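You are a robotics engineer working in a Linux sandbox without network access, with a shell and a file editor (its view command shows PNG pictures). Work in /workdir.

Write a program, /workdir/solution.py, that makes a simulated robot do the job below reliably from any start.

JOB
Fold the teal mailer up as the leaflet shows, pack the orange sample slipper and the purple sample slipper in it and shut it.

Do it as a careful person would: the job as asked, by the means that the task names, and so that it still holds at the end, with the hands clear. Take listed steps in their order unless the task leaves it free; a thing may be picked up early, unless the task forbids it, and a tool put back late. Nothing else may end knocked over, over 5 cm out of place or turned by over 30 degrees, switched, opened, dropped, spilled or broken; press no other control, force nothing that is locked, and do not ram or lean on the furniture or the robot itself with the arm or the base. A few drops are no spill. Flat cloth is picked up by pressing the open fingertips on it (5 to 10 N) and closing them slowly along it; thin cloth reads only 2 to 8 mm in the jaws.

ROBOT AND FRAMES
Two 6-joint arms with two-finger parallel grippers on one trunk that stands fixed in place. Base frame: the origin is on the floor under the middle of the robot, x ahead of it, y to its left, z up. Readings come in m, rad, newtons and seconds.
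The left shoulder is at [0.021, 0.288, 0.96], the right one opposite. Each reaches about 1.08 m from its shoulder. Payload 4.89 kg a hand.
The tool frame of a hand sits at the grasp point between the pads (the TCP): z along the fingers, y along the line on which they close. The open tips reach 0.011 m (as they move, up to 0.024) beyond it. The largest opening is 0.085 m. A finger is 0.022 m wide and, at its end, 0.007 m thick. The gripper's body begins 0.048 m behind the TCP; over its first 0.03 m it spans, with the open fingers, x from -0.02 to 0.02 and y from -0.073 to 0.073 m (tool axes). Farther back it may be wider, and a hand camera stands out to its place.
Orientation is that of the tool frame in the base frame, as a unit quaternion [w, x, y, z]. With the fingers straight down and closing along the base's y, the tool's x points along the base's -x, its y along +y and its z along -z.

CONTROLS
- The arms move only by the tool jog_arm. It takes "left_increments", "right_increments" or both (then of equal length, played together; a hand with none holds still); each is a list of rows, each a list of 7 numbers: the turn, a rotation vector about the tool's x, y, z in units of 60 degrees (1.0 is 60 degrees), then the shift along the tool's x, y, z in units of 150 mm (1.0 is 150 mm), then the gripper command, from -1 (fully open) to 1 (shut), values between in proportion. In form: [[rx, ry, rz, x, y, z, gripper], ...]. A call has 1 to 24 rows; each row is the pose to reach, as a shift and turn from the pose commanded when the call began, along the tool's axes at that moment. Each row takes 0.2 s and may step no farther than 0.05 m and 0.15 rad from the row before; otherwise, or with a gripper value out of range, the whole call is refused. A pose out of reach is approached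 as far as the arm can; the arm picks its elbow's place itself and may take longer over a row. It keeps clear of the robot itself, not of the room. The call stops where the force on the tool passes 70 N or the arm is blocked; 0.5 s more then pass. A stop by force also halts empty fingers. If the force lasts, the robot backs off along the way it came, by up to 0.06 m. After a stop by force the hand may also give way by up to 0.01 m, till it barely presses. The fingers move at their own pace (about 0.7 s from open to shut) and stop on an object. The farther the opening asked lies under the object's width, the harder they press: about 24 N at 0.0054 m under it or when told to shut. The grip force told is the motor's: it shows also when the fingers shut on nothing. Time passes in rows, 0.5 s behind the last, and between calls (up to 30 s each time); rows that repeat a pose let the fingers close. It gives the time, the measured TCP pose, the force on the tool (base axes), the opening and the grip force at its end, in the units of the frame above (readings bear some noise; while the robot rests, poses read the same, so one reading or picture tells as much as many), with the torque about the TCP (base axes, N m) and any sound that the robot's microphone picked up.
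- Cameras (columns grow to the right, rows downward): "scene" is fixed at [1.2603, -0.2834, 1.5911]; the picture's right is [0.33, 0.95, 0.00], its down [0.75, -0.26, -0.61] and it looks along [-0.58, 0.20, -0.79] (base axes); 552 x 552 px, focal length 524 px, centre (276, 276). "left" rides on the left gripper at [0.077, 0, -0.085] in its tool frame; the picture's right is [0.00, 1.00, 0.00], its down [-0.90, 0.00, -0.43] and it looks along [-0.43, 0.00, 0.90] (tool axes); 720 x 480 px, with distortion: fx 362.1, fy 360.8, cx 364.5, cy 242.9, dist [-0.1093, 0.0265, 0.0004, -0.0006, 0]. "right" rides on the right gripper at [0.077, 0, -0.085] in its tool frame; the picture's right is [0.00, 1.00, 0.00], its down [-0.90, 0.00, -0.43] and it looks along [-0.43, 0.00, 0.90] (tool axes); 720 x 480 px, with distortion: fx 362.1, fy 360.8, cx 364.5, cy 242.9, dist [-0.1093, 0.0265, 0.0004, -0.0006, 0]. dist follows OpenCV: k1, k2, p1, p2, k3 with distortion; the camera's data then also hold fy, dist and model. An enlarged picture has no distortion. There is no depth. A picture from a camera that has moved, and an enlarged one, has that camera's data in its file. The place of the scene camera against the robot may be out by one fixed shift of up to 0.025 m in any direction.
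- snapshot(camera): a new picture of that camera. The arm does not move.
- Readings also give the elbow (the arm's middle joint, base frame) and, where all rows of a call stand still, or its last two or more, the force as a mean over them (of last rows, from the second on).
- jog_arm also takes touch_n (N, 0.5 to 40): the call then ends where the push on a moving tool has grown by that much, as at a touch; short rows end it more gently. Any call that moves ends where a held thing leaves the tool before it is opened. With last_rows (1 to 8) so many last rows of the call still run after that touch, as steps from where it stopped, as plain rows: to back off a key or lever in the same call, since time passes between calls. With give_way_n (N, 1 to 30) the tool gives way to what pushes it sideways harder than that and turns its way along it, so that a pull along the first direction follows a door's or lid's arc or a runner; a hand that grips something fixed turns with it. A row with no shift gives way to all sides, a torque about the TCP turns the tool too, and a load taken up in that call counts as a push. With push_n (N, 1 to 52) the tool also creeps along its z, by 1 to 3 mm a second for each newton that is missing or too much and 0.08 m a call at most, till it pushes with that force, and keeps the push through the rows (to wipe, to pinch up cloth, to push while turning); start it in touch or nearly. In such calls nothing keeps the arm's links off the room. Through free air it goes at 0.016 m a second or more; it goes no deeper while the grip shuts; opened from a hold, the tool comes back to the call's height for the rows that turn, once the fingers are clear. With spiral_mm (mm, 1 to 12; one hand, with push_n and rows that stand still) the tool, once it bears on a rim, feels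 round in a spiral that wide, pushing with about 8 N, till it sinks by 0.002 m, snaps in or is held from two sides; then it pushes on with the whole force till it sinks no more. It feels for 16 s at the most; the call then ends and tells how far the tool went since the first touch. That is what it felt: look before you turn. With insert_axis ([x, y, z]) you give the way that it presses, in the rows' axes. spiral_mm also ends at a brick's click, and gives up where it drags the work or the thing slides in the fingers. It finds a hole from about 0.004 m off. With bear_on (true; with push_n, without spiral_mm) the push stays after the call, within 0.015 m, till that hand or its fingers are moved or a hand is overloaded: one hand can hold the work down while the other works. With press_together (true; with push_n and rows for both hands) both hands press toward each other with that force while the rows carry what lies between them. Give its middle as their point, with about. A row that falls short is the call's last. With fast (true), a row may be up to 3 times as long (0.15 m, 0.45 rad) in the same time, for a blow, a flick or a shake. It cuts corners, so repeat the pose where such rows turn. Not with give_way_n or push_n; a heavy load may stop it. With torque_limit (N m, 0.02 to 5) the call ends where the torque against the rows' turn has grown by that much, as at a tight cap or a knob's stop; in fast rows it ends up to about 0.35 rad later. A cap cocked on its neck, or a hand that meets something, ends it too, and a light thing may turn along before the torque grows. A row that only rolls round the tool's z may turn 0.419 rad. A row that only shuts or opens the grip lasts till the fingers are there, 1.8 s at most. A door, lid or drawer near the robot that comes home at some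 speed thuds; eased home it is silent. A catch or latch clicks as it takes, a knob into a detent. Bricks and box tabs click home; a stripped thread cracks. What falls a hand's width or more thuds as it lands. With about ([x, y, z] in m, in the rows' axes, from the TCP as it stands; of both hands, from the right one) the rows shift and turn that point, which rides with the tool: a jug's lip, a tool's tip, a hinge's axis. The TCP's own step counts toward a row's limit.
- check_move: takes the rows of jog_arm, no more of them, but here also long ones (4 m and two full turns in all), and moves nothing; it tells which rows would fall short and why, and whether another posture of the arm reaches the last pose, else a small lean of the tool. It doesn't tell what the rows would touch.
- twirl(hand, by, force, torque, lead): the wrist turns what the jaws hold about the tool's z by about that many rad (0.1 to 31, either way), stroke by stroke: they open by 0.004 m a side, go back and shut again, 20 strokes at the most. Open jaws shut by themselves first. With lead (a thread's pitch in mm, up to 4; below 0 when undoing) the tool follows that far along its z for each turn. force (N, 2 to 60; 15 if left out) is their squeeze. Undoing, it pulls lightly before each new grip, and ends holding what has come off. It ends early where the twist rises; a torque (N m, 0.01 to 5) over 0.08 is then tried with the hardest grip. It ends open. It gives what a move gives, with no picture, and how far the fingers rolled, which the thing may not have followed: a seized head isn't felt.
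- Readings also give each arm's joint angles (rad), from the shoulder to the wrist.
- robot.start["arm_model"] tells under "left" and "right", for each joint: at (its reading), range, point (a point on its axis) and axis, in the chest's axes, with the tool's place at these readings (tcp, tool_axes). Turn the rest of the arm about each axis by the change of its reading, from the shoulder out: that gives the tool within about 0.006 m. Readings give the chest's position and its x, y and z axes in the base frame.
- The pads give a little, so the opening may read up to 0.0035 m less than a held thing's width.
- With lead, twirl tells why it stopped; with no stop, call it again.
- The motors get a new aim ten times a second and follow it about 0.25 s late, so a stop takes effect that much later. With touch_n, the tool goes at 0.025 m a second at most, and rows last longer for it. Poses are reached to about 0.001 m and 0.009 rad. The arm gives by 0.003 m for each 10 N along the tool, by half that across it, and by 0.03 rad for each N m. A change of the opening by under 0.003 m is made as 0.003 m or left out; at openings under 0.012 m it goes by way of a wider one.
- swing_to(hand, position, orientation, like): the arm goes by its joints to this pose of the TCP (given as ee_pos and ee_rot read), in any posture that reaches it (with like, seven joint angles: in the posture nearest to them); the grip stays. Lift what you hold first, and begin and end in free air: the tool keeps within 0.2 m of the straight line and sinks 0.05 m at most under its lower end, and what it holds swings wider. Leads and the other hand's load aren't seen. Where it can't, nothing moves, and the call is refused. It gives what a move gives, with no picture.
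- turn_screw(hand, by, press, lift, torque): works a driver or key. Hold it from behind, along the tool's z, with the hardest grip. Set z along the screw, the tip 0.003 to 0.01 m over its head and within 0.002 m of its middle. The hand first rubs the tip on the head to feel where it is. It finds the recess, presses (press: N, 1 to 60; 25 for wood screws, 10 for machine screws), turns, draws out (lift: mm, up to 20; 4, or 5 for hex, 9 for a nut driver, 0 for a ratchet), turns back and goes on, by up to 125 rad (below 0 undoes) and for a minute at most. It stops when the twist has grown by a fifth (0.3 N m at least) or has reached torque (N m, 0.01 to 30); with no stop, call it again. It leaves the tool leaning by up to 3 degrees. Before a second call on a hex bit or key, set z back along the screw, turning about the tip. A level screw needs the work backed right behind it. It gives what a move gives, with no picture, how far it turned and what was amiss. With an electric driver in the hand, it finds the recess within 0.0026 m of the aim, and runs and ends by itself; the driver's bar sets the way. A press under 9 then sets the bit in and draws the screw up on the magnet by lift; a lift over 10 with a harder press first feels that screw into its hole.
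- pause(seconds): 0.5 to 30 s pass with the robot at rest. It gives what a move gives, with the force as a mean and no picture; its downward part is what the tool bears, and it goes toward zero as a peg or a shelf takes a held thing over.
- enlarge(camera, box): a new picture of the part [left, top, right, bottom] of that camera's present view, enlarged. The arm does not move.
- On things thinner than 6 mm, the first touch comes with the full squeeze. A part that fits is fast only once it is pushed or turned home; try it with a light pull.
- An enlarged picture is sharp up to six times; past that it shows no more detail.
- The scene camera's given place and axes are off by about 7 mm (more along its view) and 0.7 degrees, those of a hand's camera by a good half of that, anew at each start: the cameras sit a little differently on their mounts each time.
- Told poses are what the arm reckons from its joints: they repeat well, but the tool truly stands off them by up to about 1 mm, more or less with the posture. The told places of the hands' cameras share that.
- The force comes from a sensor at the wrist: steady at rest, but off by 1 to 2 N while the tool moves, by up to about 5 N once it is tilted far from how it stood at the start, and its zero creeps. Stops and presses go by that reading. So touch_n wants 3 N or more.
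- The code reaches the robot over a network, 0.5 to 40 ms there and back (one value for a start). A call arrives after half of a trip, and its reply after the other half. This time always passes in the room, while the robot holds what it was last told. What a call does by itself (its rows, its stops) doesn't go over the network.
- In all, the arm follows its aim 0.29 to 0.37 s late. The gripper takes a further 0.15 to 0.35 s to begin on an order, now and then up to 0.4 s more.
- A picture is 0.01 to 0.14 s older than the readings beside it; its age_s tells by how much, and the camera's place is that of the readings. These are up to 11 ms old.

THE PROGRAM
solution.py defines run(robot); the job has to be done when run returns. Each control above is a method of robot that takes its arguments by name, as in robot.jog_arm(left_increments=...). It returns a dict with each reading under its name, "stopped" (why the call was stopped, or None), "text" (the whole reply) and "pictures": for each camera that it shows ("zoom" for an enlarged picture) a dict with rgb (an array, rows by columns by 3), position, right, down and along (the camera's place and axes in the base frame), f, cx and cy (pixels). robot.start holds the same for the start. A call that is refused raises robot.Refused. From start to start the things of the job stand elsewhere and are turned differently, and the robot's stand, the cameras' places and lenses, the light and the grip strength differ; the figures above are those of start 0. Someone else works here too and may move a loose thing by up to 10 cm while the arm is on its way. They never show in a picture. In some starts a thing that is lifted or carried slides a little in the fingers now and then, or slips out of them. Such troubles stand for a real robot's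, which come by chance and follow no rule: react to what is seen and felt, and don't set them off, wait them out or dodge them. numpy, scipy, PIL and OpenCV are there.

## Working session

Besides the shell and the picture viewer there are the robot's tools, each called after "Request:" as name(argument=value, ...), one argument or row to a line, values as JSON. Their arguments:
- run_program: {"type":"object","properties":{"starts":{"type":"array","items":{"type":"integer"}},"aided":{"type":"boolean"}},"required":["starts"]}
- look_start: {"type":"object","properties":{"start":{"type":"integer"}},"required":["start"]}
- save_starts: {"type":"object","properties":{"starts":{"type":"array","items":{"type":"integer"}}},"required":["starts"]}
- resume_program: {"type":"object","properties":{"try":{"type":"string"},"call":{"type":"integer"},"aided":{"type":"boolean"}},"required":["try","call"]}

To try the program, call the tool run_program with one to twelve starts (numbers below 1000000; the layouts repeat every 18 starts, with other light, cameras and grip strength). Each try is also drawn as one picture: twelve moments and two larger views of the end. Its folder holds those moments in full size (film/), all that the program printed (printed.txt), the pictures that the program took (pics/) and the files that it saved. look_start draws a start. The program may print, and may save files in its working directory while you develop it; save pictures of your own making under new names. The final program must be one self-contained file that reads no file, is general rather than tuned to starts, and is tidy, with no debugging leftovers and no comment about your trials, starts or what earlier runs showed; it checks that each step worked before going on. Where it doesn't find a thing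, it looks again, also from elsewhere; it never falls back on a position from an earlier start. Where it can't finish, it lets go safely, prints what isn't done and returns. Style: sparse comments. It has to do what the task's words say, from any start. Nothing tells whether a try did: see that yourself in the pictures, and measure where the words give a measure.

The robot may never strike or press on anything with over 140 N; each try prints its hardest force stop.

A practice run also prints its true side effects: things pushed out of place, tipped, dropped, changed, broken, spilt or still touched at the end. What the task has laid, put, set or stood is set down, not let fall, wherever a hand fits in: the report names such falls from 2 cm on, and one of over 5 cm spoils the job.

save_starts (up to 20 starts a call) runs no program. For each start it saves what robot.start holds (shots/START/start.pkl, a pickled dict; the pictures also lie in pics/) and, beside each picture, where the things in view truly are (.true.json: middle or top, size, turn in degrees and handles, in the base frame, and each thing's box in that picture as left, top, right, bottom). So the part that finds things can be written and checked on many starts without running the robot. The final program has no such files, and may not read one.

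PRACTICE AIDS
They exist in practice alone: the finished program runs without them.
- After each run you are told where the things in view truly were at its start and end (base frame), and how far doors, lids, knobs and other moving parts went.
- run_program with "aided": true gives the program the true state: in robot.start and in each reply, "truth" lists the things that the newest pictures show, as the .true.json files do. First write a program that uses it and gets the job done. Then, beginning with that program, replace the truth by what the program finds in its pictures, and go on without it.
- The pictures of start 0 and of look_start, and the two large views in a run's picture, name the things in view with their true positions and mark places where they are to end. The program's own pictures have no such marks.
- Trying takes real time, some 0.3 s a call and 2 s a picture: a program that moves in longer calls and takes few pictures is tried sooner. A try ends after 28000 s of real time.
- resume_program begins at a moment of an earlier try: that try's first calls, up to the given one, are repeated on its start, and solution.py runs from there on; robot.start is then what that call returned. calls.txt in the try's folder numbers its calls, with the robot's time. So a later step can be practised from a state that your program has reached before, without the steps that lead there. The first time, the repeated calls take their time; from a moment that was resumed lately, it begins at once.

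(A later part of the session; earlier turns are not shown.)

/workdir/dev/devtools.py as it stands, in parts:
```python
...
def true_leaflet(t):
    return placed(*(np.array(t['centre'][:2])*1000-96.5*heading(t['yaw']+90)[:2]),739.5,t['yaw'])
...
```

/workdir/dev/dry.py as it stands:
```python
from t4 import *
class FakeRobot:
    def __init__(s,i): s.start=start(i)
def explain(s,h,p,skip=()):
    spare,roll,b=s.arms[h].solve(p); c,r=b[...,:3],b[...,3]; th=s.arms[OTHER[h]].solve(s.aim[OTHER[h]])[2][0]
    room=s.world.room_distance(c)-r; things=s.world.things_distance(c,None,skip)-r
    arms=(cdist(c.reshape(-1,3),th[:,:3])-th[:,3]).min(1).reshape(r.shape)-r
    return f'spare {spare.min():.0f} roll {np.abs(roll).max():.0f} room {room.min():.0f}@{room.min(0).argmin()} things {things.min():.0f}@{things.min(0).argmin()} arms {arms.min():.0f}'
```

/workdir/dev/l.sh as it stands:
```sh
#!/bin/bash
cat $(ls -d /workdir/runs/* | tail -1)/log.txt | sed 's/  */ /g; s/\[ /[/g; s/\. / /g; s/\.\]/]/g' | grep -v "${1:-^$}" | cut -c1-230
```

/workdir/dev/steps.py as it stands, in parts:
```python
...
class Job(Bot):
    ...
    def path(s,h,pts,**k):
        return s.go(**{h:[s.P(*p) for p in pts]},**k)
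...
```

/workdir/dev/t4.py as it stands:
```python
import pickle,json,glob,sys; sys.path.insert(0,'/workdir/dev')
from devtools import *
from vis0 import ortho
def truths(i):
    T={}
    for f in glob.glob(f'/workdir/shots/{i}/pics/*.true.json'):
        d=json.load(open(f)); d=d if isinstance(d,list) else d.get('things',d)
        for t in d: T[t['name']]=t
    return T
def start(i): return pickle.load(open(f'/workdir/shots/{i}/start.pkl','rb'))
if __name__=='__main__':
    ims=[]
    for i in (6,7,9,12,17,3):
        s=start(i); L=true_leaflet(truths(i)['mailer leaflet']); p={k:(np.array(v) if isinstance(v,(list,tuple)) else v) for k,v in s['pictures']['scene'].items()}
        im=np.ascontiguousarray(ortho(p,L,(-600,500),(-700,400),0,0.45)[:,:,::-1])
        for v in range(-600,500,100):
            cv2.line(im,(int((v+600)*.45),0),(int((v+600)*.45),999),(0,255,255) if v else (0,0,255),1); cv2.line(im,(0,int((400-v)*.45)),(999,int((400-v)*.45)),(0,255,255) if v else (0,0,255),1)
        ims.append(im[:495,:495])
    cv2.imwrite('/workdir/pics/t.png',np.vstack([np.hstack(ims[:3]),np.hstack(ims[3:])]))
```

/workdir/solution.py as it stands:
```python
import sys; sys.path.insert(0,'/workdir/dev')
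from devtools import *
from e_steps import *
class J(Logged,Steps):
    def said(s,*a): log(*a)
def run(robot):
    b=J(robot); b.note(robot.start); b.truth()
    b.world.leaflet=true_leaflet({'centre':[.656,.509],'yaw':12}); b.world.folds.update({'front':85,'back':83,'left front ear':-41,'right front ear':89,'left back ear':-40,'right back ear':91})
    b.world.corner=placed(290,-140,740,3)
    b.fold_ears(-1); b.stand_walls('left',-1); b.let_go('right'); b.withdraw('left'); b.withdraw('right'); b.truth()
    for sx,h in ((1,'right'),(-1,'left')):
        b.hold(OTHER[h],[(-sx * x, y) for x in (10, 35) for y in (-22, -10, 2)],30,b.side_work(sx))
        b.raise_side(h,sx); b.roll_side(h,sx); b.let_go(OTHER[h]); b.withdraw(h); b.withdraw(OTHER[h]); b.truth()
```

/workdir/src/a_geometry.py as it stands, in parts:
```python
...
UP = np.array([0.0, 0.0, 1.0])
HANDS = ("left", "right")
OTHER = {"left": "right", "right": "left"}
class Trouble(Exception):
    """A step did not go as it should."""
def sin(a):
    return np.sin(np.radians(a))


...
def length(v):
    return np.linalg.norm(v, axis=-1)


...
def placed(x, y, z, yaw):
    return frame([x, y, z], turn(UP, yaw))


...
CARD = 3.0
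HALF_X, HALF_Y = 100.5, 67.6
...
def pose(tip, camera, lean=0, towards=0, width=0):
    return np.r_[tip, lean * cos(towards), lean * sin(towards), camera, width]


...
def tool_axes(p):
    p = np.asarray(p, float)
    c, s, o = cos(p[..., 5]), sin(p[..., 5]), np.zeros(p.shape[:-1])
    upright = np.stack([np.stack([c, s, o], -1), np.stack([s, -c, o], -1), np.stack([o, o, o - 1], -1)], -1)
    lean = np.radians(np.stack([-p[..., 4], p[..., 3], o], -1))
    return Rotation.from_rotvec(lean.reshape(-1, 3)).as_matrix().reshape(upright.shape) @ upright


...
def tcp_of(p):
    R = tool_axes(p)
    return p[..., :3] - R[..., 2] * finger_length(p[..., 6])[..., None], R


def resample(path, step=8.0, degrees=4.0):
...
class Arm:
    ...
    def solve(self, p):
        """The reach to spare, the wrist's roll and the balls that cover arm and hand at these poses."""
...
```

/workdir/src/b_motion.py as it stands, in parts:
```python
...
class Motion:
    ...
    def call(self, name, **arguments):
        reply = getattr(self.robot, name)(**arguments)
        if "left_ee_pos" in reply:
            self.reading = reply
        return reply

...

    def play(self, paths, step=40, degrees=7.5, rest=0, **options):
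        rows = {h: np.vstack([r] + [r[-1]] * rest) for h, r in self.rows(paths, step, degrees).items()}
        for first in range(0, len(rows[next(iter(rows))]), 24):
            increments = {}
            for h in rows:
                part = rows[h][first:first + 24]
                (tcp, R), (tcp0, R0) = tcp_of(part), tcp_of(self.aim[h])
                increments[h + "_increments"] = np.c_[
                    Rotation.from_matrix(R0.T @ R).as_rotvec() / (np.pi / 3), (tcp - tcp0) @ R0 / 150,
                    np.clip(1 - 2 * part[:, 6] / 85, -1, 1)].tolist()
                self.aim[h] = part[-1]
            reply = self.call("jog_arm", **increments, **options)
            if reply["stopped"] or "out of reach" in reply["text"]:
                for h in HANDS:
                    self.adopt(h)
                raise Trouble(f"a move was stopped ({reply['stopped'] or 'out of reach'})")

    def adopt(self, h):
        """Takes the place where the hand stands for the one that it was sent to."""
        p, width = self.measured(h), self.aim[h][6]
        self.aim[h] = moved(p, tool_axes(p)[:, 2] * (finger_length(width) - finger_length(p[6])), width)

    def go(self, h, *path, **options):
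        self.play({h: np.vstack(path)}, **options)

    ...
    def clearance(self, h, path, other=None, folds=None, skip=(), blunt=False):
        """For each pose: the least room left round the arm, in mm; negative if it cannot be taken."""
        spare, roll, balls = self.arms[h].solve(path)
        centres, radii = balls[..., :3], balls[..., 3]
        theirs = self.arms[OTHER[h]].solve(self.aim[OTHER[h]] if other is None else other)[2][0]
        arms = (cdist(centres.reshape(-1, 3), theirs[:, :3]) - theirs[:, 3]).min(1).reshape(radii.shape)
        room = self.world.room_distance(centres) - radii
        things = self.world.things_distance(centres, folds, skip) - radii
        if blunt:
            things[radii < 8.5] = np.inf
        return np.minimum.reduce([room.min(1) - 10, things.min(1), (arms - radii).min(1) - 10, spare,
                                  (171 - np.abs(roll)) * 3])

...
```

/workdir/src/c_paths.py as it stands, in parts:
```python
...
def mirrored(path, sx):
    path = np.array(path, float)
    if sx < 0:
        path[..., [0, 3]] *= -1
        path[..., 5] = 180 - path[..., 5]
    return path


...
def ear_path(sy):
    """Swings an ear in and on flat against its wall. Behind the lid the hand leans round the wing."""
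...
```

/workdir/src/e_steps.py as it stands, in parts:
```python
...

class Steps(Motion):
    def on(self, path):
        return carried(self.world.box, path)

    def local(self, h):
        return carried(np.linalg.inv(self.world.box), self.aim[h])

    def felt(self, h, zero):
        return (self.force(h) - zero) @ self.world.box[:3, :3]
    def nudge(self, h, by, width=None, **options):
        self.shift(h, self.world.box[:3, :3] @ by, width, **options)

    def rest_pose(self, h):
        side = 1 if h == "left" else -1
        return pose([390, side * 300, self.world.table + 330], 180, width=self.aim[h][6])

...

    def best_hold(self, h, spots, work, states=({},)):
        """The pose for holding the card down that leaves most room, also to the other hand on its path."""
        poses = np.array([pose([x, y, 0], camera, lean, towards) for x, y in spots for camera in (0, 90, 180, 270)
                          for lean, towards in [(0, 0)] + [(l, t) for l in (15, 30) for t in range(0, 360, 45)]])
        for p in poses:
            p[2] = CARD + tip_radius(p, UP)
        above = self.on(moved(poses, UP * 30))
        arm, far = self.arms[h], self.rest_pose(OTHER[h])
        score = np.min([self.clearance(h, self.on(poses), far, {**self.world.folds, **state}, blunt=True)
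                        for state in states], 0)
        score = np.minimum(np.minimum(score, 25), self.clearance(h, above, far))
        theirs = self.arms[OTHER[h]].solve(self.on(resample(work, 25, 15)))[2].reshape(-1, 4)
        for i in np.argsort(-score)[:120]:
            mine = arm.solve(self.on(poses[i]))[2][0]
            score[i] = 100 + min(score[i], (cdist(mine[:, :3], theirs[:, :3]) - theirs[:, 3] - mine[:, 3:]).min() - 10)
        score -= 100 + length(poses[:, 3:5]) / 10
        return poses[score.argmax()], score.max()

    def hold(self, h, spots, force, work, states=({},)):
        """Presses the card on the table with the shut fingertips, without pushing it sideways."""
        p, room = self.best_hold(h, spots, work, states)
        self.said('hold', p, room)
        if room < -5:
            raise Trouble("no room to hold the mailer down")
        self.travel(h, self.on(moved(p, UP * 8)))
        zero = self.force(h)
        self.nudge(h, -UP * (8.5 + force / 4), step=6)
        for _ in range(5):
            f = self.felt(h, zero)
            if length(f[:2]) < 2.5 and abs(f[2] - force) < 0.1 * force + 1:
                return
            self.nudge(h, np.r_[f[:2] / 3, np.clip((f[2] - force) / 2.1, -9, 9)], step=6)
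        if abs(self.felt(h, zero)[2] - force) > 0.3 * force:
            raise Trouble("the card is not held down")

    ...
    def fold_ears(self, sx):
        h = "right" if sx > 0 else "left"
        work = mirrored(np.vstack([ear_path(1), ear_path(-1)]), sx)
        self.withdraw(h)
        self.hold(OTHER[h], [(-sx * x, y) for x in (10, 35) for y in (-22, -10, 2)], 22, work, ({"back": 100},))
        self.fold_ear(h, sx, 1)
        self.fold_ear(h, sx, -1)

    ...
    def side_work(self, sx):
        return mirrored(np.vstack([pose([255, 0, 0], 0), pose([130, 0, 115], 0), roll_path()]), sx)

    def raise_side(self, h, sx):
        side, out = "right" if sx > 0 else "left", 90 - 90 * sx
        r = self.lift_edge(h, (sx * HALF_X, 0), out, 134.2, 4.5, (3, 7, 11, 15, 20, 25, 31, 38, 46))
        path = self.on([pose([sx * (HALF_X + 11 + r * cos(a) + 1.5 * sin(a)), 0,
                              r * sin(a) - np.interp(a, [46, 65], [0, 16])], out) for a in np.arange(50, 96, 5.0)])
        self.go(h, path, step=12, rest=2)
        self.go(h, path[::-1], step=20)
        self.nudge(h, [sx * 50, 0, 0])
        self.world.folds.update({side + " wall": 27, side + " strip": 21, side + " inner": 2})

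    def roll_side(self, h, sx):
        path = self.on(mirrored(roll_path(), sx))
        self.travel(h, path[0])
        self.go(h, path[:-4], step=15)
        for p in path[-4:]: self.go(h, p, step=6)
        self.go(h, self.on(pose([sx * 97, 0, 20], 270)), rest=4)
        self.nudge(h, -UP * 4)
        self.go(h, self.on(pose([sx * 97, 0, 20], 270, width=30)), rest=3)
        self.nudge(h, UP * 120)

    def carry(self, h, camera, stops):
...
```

Request:
resume_program(
  try="031_start4",
  call=141,
  aided=true,
)

```text
start 4: the program crashed; ended at 408 s after 48 calls; force stops 0; side effects: gift box is still touched; gift box right side is still touched; gift box right inner is still touched; picture: runs/032_start4/film.png
truly, at the start (base frame, m): teal mailer middle [0.698, 0.018, 0.741], turned -5.0 degrees; orange sample slipper middle [0.366, -0.021, 0.761], turned -50.0 degrees; teal mailer inside top [0.698, 0.022, 0.743], turned -5.0 degrees; purple sample slipper middle [0.955, 0.184, 0.761], turned -9.0 degrees; teal mailer left lid wing middle [0.6, 0.226, 0.741], turned to 0.0 degrees (shut 90.0, open 0.0); teal mailer lid middle [0.713, 0.215, 0.741], turned to -0.0 degrees (shut 90.0, open 0.0); teal mailer left back ear middle [0.578, 0.126, 0.741], turned to 0.0 degrees (shut 90.0, open 0.0); teal mailer tuck flap middle [0.721, 0.31, 0.741], turned to -0.0 degrees (shut 90.0, open 0.0); teal mailer back wall middle [0.706, 0.117, 0.741], turned to -0.0 degrees (shut 90.0, open 0.0); mailer leaflet middle [0.656, 0.509, 0.873], turned 12.0 degrees; teal mailer left front ear middle [0.562, -0.071, 0.741], turned to -0.0 degrees (shut 90.0, open 0.0); teal mailer right lid wing middle [0.827, 0.208, 0.741], turned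 to 0.0 degrees (shut 90.0, open 0.0); teal mailer left outer wall middle [0.565, 0.028, 0.741], turned to 0.0 degrees (shut 90.0, open 0.0); teal mailer left wall top middle [0.529, 0.031, 0.741], turned to 0.0 degrees (shut 90.0, open 0.0); teal mailer front wall middle [0.69, -0.082, 0.741], turned to 0.0 degrees (shut 90.0, open 0.0); teal mailer left inner wall middle [0.494, 0.034, 0.741], turned to 0.0 degrees (shut 90.0, open 0.0)
truly, at the end (base frame, m): teal mailer middle [0.546, 0.015, 0.741], turned -84.0 degrees; orange sample slipper middle [0.366, -0.021, 0.761], turned -50.0 degrees; teal mailer inside top [0.55, 0.015, 0.743], turned -84.0 degrees; purple sample slipper middle [0.955, 0.184, 0.761], turned -9.0 degrees; teal mailer right wall top middle [0.556, -0.085, 0.809], turned to 45.4 degrees (shut 90.0, open 0.0); teal mailer right inner wall middle [0.553, -0.061, 0.788], turned to 92.5 degrees (shut 90.0, open 0.0); teal mailer right outer wall middle [0.556, -0.086, 0.774], turned to 88.5 degrees (shut 90.0, open 0.0); teal mailer right front ear middle [0.514, -0.087, 0.777], turned to 89.3 degrees (shut 90.0, open 0.0); teal mailer front wall middle [0.474, 0.007, 0.773], turned to 81.9 degrees (shut 90.0, open 0.0); teal mailer right back ear middle [0.599, -0.078, 0.778], turned to 89.2 degrees (shut 90.0, open 0.0); teal mailer left back ear middle [0.579, 0.117, 0.778], turned to 88.2 degrees (shut 90.0, open 0.0); teal mailer left outer wall middle [0.532, 0.147, 0.742], turned to 0.7 degrees (shut 90.0, open 0.0); teal mailer back wall middle [0.619, 0.022, 0.774], turned to 79.4 degrees (shut 90.0, open 0.0); teal mailer right lid wing middle [0.646, -0.089, 0.872], turned to 8.7 degrees (shut 90.0, open 0.0); teal mailer left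 wall top middle [0.528, 0.183, 0.742], turned to -0.1 degrees (shut 90.0, open 0.0); teal mailer lid middle [0.638, 0.024, 0.87], turned to -1.2 degrees (shut 90.0, open 0.0)
truly, parts that move: teal mailer left lid wing turns from 90 (shut) to 0 (open) degrees: 0 at the start, 0 to 0.7 on the way, 0.7 at the end; teal mailer lid turns from 90 (shut) to 0 (open) degrees: -0 at the start, -1.2 to 6.5 on the way, -1.2 at the end; teal mailer left back ear turns from 90 (shut) to 0 (open) degrees: 0 at the start, -40 to 167.2 on the way, 88.2 at the end; teal mailer tuck flap turns from 90 (shut) to 0 (open) degrees: -0 at the start, -0 to 1.3 on the way, 1.3 at the end; teal mailer back wall turns from 90 (shut) to 0 (open) degrees: -0 at the start, -0 to 97.3 on the way, 79.4 at the end; teal mailer left front ear turns from 90 (shut) to 0 (open) degrees: -0 at the start, -41.2 to 168.7 on the way, 88.5 at the end; teal mailer right lid wing turns from 90 (shut) to 0 (open) degrees: 0 at the start, 0 to 8.7 on the way, 8.7 at the end; teal mailer left outer wall turns from 90 (shut) to 0 (open) degrees: 0 at the start, 0 to 0.7 on the way, 0.7 at the end
Traceback (most recent call last):
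  File "solution.py", line 13, in run
    b.raise_side(h,sx); b.roll_side(h,sx); b.let_go(OTHER[h]); b.withdraw(h); b.withdraw(OTHER[h]); b.truth()
                        ~~~~~~~~~~~^^^^^^
  File "/workdir/src/e_steps.py", line 137, in roll_side
    for p in path[-4:]: self.go(h, p, step=6)
                        ~~~~~~~^^^^^^^^^^^^^^
  File "/workdir/src/b_motion.py", line 109, in go
    self.play({h: np.vstack(path)}, **options)
    ~~~~~~~~~^^^^^^^^^^^^^^^^^^^^^^^^^^^^^^^^^
  File "/workdir/src/b_motion.py", line 101, in play
    raise Trouble(f"a move was stopped ({reply['stopped'] or 'out of reach'})")
a_geometry.Trouble: a move was stopped (stopped in row 2 (right hand): the held thing left the tool; the commanded pose is now the measured one)
```

```bash
cd /workdir; dev/l.sh '<hold\|withdraw\|bite\|lift_edge'
```

```text
#1 truth<_run_code snapshot scene F=85 B=83 lfe=-41 lbe=-40 rfe=89 rbe=91 | BOX [545 15 741] -82.0 tilt 0
truth [545 15] -82.1
hold [10 -22 8.5 30 0 0 0 ] -2.5078982859728853
#7 travel<fold_ear L[-104.3 118.5 23 ] f[-0.1 2 -0.2] w0 (r f[-2 1 22]) F=83 B=83 lfe=-41 lbe=-40 rfe=89 rbe=91 
#8 fold_ear<fold_ears L[-95.3 20.5 23 ] f[-0.2 -0.8 0.3] w0 (r f[-1 0 22]) F=83 B=91 lfe=-41 lbe=109 rfe=89 rbe=91 
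#9 fold_ear<fold_ears L[-54.4 49.3 23.5] f[0.2 -1.9 0.5] w0 (r f[-1 1 22]) F=83 B=82 lfe=-41 lbe=167 rfe=89 rbe=91 
#10 fold_ear<fold_ears L[-114.4 24.7 68.7] f[0.7 -0.8 0 ] w0 (r f[-0 1 21]) F=83 B=82 lfe=-41 lbe=88 rfe=89 rbe=91 
#11 travel<fold_ear L[-106.8 -117.8 23.5] f[0.3 -0.9 0.6] w0 (r f[-1 0 22]) F=83 B=82 lfe=-41 lbe=88 rfe=89 rbe=91 
#12 fold_ear<fold_ears L[-54.1 -48.6 23.9] f[-0.8 0.5 -0.5] w0 (r f[-0 -1 21]) F=82 B=82 lfe=169 lbe=88 rfe=89 rbe=91 
#13 fold_ear<fold_ears L[-109.5 -23.3 68.4] f[0.3 -1.4 0.1] w0 (r f[0 -0 21]) F=82 B=82 lfe=89 lbe=88 rfe=89 rbe=91 
#14 travel<stand_walls L[-50.4 -110.1 45.4] f[0.2 -0.3 -0.3] w0 (r f[-1 -0 22]) F=82 B=82 lfe=89 lbe=88 rfe=89 rbe=91 
#15 stand_walls<_run_code L[-50.3 -109.8 45.3] f[-0.8 -0.1 -0.6] w0 (r f[2 3 21]) F=83 B=82 lfe=89 lbe=88 rfe=89 rbe=91 | BOX [2.4 2.7 1.5] -1.9 tilt 0 
#16 travel<stand_walls L[-48.8 207.2 200.4] f[-0.8 -0.1 0.5] w0 (r f[3 1 21]) F=82 B=82 lfe=89 lbe=88 rfe=89 rbe=91 | BOX [2.4 2.7 1.5] -1.9 tilt 0 
#17 stand_walls<_run_code L[-49.3 56.3 235.2] f[0.1 -0.4 -0.5] w0 (r f[3 1 21]) F=82 B=92 Lid=6 lfe=89 lbe=88 rfe=89 rbe=91 | BOX [2.4 2.7 1.5] -1.9 tilt 0 
#18 stand_walls<_run_code L[-49 106.9 284.3] f[0.3 -0.6 -0.3] w0 (r f[3 1 21]) F=82 B=92 lfe=89 lbe=88 rfe=89 rbe=91 | BOX [2.4 2.7 1.5] -1.9 tilt 0 
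#19 let_go<_run_code R[11.7 -23.9 18.6] f[-0.1 -0.4 -0.7] w0 F=82 B=92 lfe=89 lbe=88 rfe=89 rbe=91 | BOX [2.1 0.7 1.5] -1.9 tilt 0 
#22 truth<_run_code snapshot scene lfe=89 lbe=88 rfe=89 | BOX [2.1 0.7 1.5] -1.9 tilt 0
truth [546.3 13 ] -84.0
hold [-35 -22 5.8 -0 -15 270 0 ] 11.53931939308444
#41 raise_side<_run_code (l f[-6 0 31]) R[102.3 -1.5 112.8] f[1.1 0 -1.1] w0 F=82 B=77 lfe=88 lbe=88 rfe=90 rbe=91 rO=90 rT=6 rI=6 rW=9 | BOX [-2 -0 1.5] 0.0 tilt 0 
#42 raise_side<_run_code (l f[-6 0 32]) R[196.7 -1.6 95.7] f[0 0.1 -0.8] w0 F=82 B=77 lfe=88 lbe=88 rfe=89 rbe=91 rO=48 rT=2 rI=2 rW=9 | BOX [-2 -0 1.5] 0.0 tilt 0 
#43 nudge<raise_side (l f[-5 -0 31]) R[246.6 -0.7 96.3] f[0.2 0.3 -1.1] w0 F=82 B=77 lfe=88 lbe=88 rfe=89 rbe=91 rO=43 | BOX [-2 -0 1.5] 0.0 tilt 0 
#44 travel<roll_side (l f[-5 0 31]) R[262.2 -1.2 37.3] f[0.1 0.1 -0.9] w56 F=82 B=77 lfe=88 lbe=88 rfe=89 rbe=91 rO=43 | BOX [-2 -0 1.5] 0.0 tilt 0 
#45 roll_side<_run_code (l f[-5 0 31]) R[83.1 -1 80.2] f[1.6 -0.9 1.6] w56 F=82 B=78 lfe=88 lbe=88 rfe=104 rbe=101 rO=92 rT=60 rI=14 rW=9 | BOX [-2 -0 1.5] 0.0 tilt 0 
#46 roll_side<_run_code (l f[-5 0 31]) R[76.9 -1.1 60.8] f[0.7 1.5 2.8] w54 F=82 B=79 lfe=88 lbe=88 rfe=103 rbe=99 rO=92 rT=55 rI=47 rW=9 | BOX [-2 -0 1.5] 0.0 tilt 0 
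#47 roll_side<_run_code (l f[-5 0 31]) R[82.8 -1.2 53.1] f[-0.9 2 3.3] w41 F=82 B=79 lfe=88 lbe=88 rfe=90 rbe=93 rO=90 rT=51 rI=71 rW=9 | BOX [-2 -0 1.5] 0.0 tilt 0 
#48 roll_side<_run_code (l f[0 -2 4]) R[86.8 -1.6 48 ] f[-0.6 -0.2 3 ] w28 F=82 B=79 lfe=88 lbe=88 rfe=89 rbe=89 rO=88 rT=45 rI=92 rW=9 | BOX [-2 -0 1.5] 0.0 tilt 0 STOP stopped in row 2 (right hand): the held thing left the tool;
```

```bash
cd /workdir; python - <<'EOF'
p='/workdir/src/e_steps.py'; s=open(p).read()
a=s.index('    def best_hold'); b=s.index('    def hold(')
s=s[:a]+'''    def best_hold(self, h, spots, work, states=({},)):
        """The pose for holding the card down that leaves most room, also to the other hand on its path."""
        leans = [(0, 0)] + [(lean, towards) for lean in (12, 24) for towards in range(0, 360, 45)]
        poses = np.array([pose([x, y, 0], camera, *lean) for x, y in spots for camera in range(0, 360, 45)
                          for lean in leans])
        poses[:, 2] = CARD + np.abs(tool_axes(poses)[:, 2, :2]) @ [11, 4.5]
        room = np.full(len(poses), 22.0)
        for state in states:
            k = room > 0
            room[k] = np.minimum(room[k], self.clearance(
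                h, self.on(poses[k]), self.rest_pose(OTHER[h]), {**self.world.folds, **state}, ("base",), True))
        theirs = self.arms[OTHER[h]].solve(self.on(resample(work, 30, 20)))[2].reshape(-1, 4)
        theirs, best = theirs[theirs[:, 3] > 8.5], (-np.inf, poses[0])
        room -= length(poses[:, 3:5]) / 10
        for i in np.argsort(-room):
            if room[i] <= max(best[0], -5):
                break
            mine = self.arms[h].solve(self.on(poses[i]))[2][0]
            gap = (cdist(mine[:, :3], theirs[:, :3]) - theirs[:, 3] - mine[:, 3:]).min() - 5
            best = max(best, (min(room[i], gap), poses[i]), key=lambda found: found[0])
        return best[1], best[0]

'''+s[b:]
s=s.replace("if room < -5:","if room < -3:")
s=s.replace("""[(-sx * x, y) for x in (10, 35) for y in (-22, -10, 2)], 22, work, ({"back": 100},))""","""inside(-sx), 22, work, SWAYS)""")
s=s.replace("class Steps(Motion):",'''SWAYS = ({"front": 94, "back": 98}, {"front": 82, "back": 82})


def inside(sx):
    return [(sx * x, y) for x in (0, 20, 40) for y in (-25, -10, 5)]


class Steps(Motion):''')
s=s.replace("(sx * HALF_X, 0), out, 134.2","(sx * HALF_X, -12), out, 134.2").replace("+ 1.5 * sin(a)), 0,","+ 1.5 * sin(a)), -12,").replace("np.arange(50, 96, 5.0)","np.arange(50, 76, 5.0)").replace('" wall": 27, side + " strip": 21, side + " inner": 2','" wall": 27, side + " strip": 6, side + " inner": 2')
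s=s.replace("pose([255, 0, 0], 0), pose([130, 0, 115], 0)","pose([255, -12, 0], 0), pose([145, -12, 115], 0)")
s=s.replace("""        self.go(h, path[:-4], step=15)
        for p in path[-4:]: self.go(h, p, step=6)
        self.go(h, self.on(pose([sx * 97, 0, 20], 270)), rest=4)
        self.nudge(h, -UP * 4)
""","""        self.go(h, path[:-4], step=15)
        for p in path[-4:]: self.go(h, p, step=6, loose=True)
        self.go(h, self.on(pose([sx * 97, 0, 20], 270)), rest=4, loose=True)
        self.nudge(h, -UP * 4, loose=True)
""").replace("""        self.nudge(h, UP * 120)
""","""        self.nudge(h, UP * 90)
        side = "right" if sx > 0 else "left"
        self.world.folds.update({side + " wall": 90, side + " strip": 90, side + " inner": 90})
""")
open(p,'w').write(s)
p='/workdir/src/b_motion.py'; s=open(p).read()
a=s.index('    def play'); b=s.index('    def adopt')
s=s[:a]+'''    def play(self, paths, step=40, degrees=7.5, rest=0, loose=False):
        """Runs the paths. With loose, card that slides out from between the fingers is no reason to stop."""
        rows = {h: np.vstack([r] + [r[-1]] * rest) for h, r in self.rows(paths, step, degrees).items()}
        for first in range(0, len(rows[next(iter(rows))]), 24):
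            increments = {}
            for h in rows:
                part = rows[h][first:first + 24]
                (tcp, R), (tcp0, R0) = tcp_of(part), tcp_of(self.aim[h])
                increments[h + "_increments"] = np.c_[
                    Rotation.from_matrix(R0.T @ R).as_rotvec() / (np.pi / 3), (tcp - tcp0) @ R0 / 150,
                    np.clip(1 - 2 * part[:, 6] / 85, -1, 1)].tolist()
                self.aim[h] = part[-1]
            reply = self.call("jog_arm", **increments)
            if reply["stopped"] or "out of reach" in reply["text"]:
                for h in HANDS:
                    self.adopt(h)
                if loose and "left the tool" in str(reply["stopped"]):
                    return self.play({h: r[-1:] for h, r in rows.items()}, step, degrees, rest, loose)
                raise Trouble(f"a move was stopped ({reply['stopped'] or 'out of reach'})")

'''+s[b:]
s=s.replace("""            things[radii < 8.5] = np.inf
""","""            things[radii < 8.5] += 15
""")
open(p,'w').write(s)
EOF
cat > dev/t5.py <<'EOF'
from dry import *
from e_steps import *
import time
b=Steps(FakeRobot(4)); W=b.world
W.leaflet=true_leaflet({'centre':[.656,.509],'yaw':12}); W.folds.update({'front':85,'back':83,'left front ear':-41,'right front ear':89,'left back ear':-40,'right back ear':91}); W.corner=placed(290,-140,740,3)
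W.box=placed(545,15,740,-82); t=time.time()
print(b.best_hold('right',inside(1),mirrored(np.vstack([ear_path(1), ear_path(-1)]),-1),SWAYS),time.time()-t)
W.folds.update({'left front ear':89,'left back ear':89})
print(b.best_hold('left',inside(-1),b.side_work(1),SWAYS))
W.folds.update({'right wall':90,'right strip':90,'right inner':90})
print(b.best_hold('right',inside(1),b.side_work(-1),SWAYS))
EOF
python dev/t5.py
```

```text
(array([ 40. ,   5. ,   5.3,   8.5,  -8.5, 315. ,   0. ]), np.float64(8.066263856999036)) 0.30223631858825684
(array([-40. ,   5. ,   5.3,  -8.5,  -8.5, 225. ,   0. ]), np.float64(10.156940750276238))
(array([ 40. ,   5. ,   5.3,  -0. , -12. , 225. ,   0. ]), np.float64(6.336943409686292))
```

```bash
cd /workdir && wc -l src/*.py dev/*.py solution.py && cat src/a_geometry.py
```

```text
  252 src/a_geometry.py
  183 src/b_motion.py
   57 src/c_paths.py
  164 src/e_steps.py
   68 dev/devtools.py
    8 dev/dry.py
   14 dev/lay.py
  106 dev/lib0.py
   18 dev/mont.py
  275 dev/steps.py
   11 dev/t1.py
   26 dev/t2.py
   21 dev/t3.py
   19 dev/t4.py
   11 dev/t5.py
   16 dev/vis0.py
   13 solution.py
 1262 total
"""Folds the teal mailer, packs both slippers in it and shuts it. Lengths are in mm, angles in degrees."""
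import cv2
import numpy as np
from scipy.optimize import least_squares
from scipy.spatial.distance import cdist
from scipy.spatial.transform import Rotation

UP = np.array([0.0, 0.0, 1.0])
HANDS = ("left", "right")
OTHER = {"left": "right", "right": "left"}


class Trouble(Exception):
    """A step did not go as it should."""


def sin(a):
    return np.sin(np.radians(a))


def cos(a):
    return np.cos(np.radians(a))


def bearing(v):
    return np.degrees(np.arctan2(v[1], v[0]))


def wrap(a, period=360):
    return (a + period / 2) % period - period / 2


def length(v):
    return np.linalg.norm(v, axis=-1)


def unit(v):
    return v / np.maximum(length(v), 1e-9)[..., None]


def heading(a):
    return np.array([cos(a), sin(a), 0.0])


def turn(axis, a):
    return Rotation.from_rotvec(np.radians(a) * np.asarray(axis, float)).as_matrix()


def frame(origin, axes=np.eye(3)):
    T = np.eye(4)
    T[:3, :3], T[:3, 3] = axes, origin
    return T


def apply(T, points):
    return np.asarray(points, float) @ T[:3, :3].T + T[:3, 3]


def placed(x, y, z, yaw):
    return frame([x, y, z], turn(UP, yaw))


def yaw_of(T):
    return bearing(T[:, 0])


# The mailer's own frame: x along its long side, y towards the lid, z up from the table.
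CARD = 3.0
HALF_X, HALF_Y = 100.5, 67.6
WALL, EAR_X, WING_X, TUCK_Y = 64.7, 97.3, 89.5, 264.0
LID_Y = HALF_Y + WALL
SIDE, STRIP, INNER = 65.1, 6.9, 62.2


def blank():
    """Each panel of the flat blank: its parent, a point on its crease, the way it extends, its outline."""
    def band(x, y0, y1):
        return [(-x, y0), (x, y0), (x, y1), (-x, y1)]

    corner = [(61.3 + 22 * cos(a), 300 + 22 * sin(a)) for a in (0, 30, 60, 90)]
    tuck = [(83.3, TUCK_Y)] + corner
    panels = {
        "base": (None, None, None, band(HALF_X, -HALF_Y, HALF_Y)),
        "front": ("base", (0, -HALF_Y), 270, band(EAR_X, -LID_Y, -HALF_Y)),
        "back": ("base", (0, HALF_Y), 90, band(EAR_X, HALF_Y, LID_Y)),
        "lid": ("back", (0, LID_Y), 90, band(WING_X, LID_Y, TUCK_Y)),
        "tuck": ("lid", (0, TUCK_Y), 90, tuck + [(-x, y) for x, y in tuck[::-1]]),
    }
    ear = [(EAR_X, 70.5), (157, 70.5), (160.5, 74), (160.5, 114.5), (134, 128), (EAR_X, 130.5)]
    wing = [(WING_X, 135.5), (100, 137.5), (112, 146), (122, 156), (133, 171), (144, 191), (144, 237.5),
            (WING_X, 256.5)]
    a, b, c = HALF_X + SIDE, HALF_X + SIDE + STRIP, HALF_X + SIDE + STRIP + INNER
    for sx, s in ((1, "right"), (-1, "left")):
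        for name, parent, crease, outline in (
                ("front ear", "front", EAR_X, [(x, -y) for x, y in ear]),
                ("back ear", "back", EAR_X, ear),
                ("wing", "lid", WING_X, wing),
                ("wall", "base", HALF_X, [(HALF_X, -69), (a, -69), (a, 69), (HALF_X, 69)]),
                ("strip", s + " wall", a, [(a, -64.7), (b, -64.7), (b, 64.7), (a, 64.7)]),
                ("inner", s + " strip", b, [(b, -64.5), (c, -61.5), (c, 61.5), (b, 64.5)])):
            panels[f"{s} {name}"] = (parent, (sx * crease, 0), 90 - 90 * sx, [(sx * x, y) for x, y in outline])
    for name, (parent, crease, out, outline) in panels.items():
        outline = np.array(outline, float)
        if cv2.contourArea(outline.astype(np.float32), True) < 0:
            outline = outline[::-1]
        panels[name] = (parent, crease, out, outline)
    return panels


PANELS = blank()


def panel_frames(folds):
    """Where each panel of the flat blank goes when the creases stand at these angles."""
    frames = {}
    for name, (parent, crease, out, _) in PANELS.items():
        if parent is None:
            frames[name] = np.eye(4)
            continue
        R, pivot = turn(heading(out - 90), folds.get(name, 0)), np.r_[crease, CARD / 2]
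        frames[name] = frames[parent] @ frame(pivot - R @ pivot, R)
    return frames


def outside(outline, xy):
    """How far points lie outside a convex, anticlockwise outline."""
    edge = np.roll(outline, -1, 0) - outline
    normal = unit(np.c_[edge[:, 1], -edge[:, 0]])
    return (xy @ normal.T - (normal * outline).sum(1)).max(-1)


def card_distance(points, frames, skip=()):
    nearest = np.full(points.shape[:-1], np.inf)
    for name, T in frames.items():
        if name not in skip:
            p = (points - T[:3, 3]) @ T[:3, :3]
            along, across = outside(PANELS[name][3], p[..., :2]), np.abs(p[..., 2] - CARD / 2) - CARD / 2
            nearest = np.minimum(nearest, np.hypot(np.maximum(along, 0), np.maximum(across, 0)))
    return nearest


# A hand's pose is six numbers and the opening: the fingertips' middle, the lean of the hand's
# body from upright along x and y, and the bearing of its camera side.
def pose(tip, camera, lean=0, towards=0, width=0):
    return np.r_[tip, lean * cos(towards), lean * sin(towards), camera, width]


def moved(p, shift=(0, 0, 0), width=None):
    p = np.array(p, float)
    p[..., :3] += shift
    if width is not None:
        p[..., 6] = width
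    return p


def carried(T, p):
    """The same poses with the frame T, which stands level, applied to them."""
    p = np.array(p, float)
    p[..., :3] = apply(T, p[..., :3])
    p[..., 3:5] = p[..., 3:5] @ T[:2, :2].T
    p[..., 5] += yaw_of(T)
    return p


def tool_axes(p):
    p = np.asarray(p, float)
    c, s, o = cos(p[..., 5]), sin(p[..., 5]), np.zeros(p.shape[:-1])
    upright = np.stack([np.stack([c, s, o], -1), np.stack([s, -c, o], -1), np.stack([o, o, o - 1], -1)], -1)
    lean = np.radians(np.stack([-p[..., 4], p[..., 3], o], -1))
    return Rotation.from_rotvec(lean.reshape(-1, 3)).as_matrix().reshape(upright.shape) @ upright


def pose_from_axes(tip, R, width):
    up = -R[:, 2]
    lean, towards = np.degrees(np.arctan2(np.hypot(*up[:2]), up[2])), bearing(up)
    return pose(tip, bearing(turn(heading(towards + 90), -lean) @ R[:, 0]), lean, towards, width)


def finger_length(width):
    """How far the fingertips reach beyond the TCP; they swing forward as they close."""
    return np.sqrt(57.5 ** 2 - (width / 2 - 5.7) ** 2) - 33


def tcp_of(p):
    R = tool_axes(p)
    return p[..., :3] - R[..., 2] * finger_length(p[..., 6])[..., None], R


def resample(path, step=8.0, degrees=4.0):
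    path = np.asarray(path, float)
    out = [path[:1]]
    for a, b in zip(path[:-1], path[1:]):
        n = int(np.ceil(max(length(b[:3] - a[:3]) / step, length(b[3:6] - a[3:6]) / degrees, 1)))
        out.append(a + (b - a) * (np.arange(1, n + 1) / n)[:, None])
    return np.concatenate(out)


def hand_spheres(width):
    """Balls that cover a hand, in its tool frame: x, y, z, radius."""
    y, z, shut = width / 2, finger_length(width), 1 - width / 85
    knuckle = np.array([0, 62 - 7 * shut, -87 + 24 * shut, 10])
    elbow = np.array([0, y + 24, z - 51, 10])
    half = [elbow, knuckle, (elbow + knuckle) / 2, (0, 40, -80, 12)]
    for x in (-1, 1):
        half += [(7 * x, y + 3, z - 4, 4.3), (6 * x, y + 3.5, z - 11, 5.3), (4 * x, y + 6, z - 21, 8),
                 (4 * x, y + 6, z - 32, 8), (11 * x, y + 7, z - 44, 9), (11 * x, (y + 20) / 2, z / 2 - 61, 9)]
    half = np.array(half, float)
    body = [(0, 0, -96, 34), (0, 0, -122, 42), (0, 0, -150, 43), (0, 0, -178, 43), (0, 0, -208, 43),
            (0, 0, -242, 46), (0, 0, -270, 46), (80, 0, -100, 25), (52, 0, -112, 14), (-43, 0, -91, 19),
            (-43, 0, -112, 19)]
    return np.concatenate([half, half * [1, -1, 1, 1], body])


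class Arm:
    """Closed-form kinematics of one arm, elbow up."""

    def __init__(self, model, chest):
        p = np.array(model["point"]) * 1000
        across = np.array(model["axis"][1])
        self.base = chest + p[0]
        self.shoulder_side, self.elbow_side, self.wrist_side = (p[[1, 3, 5]] - p[0]) @ across
        flat = p - np.outer((p - p[0]) @ across, across)
        self.upper, self.fore = length(flat[3] - flat[1]), length(flat[4] - flat[3])
        self.link = np.array(model["axis"][5]) @ (p[6] - p[5]) * np.sign(model["axis"][0][2]) * -1
        self.hand = (np.array(model["tcp"]) * 1000 - p[5]) @ np.array(model["tool_axes"][2])

    def solve(self, p):
        """The reach to spare, the wrist's roll and the balls that cover arm and hand at these poses."""
        p = np.atleast_2d(p)
        tcp, R = tcp_of(p)
        wrist = tcp - self.hand * R[..., 2]
        d = wrist - self.base
        a = np.arctan2(d[:, 1], d[:, 0]) - np.arcsin(np.clip(self.wrist_side / length(d[:, :2]), -1, 1))
        ahead, across = np.c_[np.cos(a), np.sin(a), 0 * a], np.c_[-np.sin(a), np.cos(a), 0 * a]
        link = unit(np.cross(R[..., 2], across))
        corner = wrist - self.link * link
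        f, h = ((corner - self.base) * ahead).sum(1), corner[:, 2] - self.base[2]
        span = np.hypot(f, h)
        spare = np.minimum(self.upper + self.fore - span, span - 220)
        rise = np.arctan2(h, f) + np.arccos(np.clip(
            (self.upper ** 2 + span ** 2 - self.fore ** 2) / (2 * self.upper * span), -1, 1))
        elbow = self.base + self.upper * (ahead * np.cos(rise)[:, None] + UP * np.sin(rise)[:, None])
        roll = np.degrees(np.arctan2((link * R[..., 1]).sum(1), -(link * R[..., 0]).sum(1)))
        shoulder, inner = across * self.shoulder_side, across * self.elbow_side
        end = corner - across * (self.wrist_side - self.elbow_side)
        links = [(self.base + shoulder * 1.1, elbow + shoulder * 1.1, 6, 62), (elbow + inner, end, 8, 52),
                 (end - shoulder * 0.1, corner, 3, 47), (corner - 15 * link, wrist, 3, 47)]
        balls = [np.c_[u + (v - u) * t, np.full(len(p), r)] for u, v, n, r in links for t in np.linspace(0, 1, n)]
        widths, index = np.unique(np.round(p[:, 6] / 3) * 3, return_inverse=True)
        hand = np.array([hand_spheres(min(w, 85)) for w in widths])[index]
        hand[..., :3] = tcp[:, None] + hand[..., :3] @ R.transpose(0, 2, 1)
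        return spare, roll, np.concatenate([hand, np.stack(balls, 1)], 1)
```

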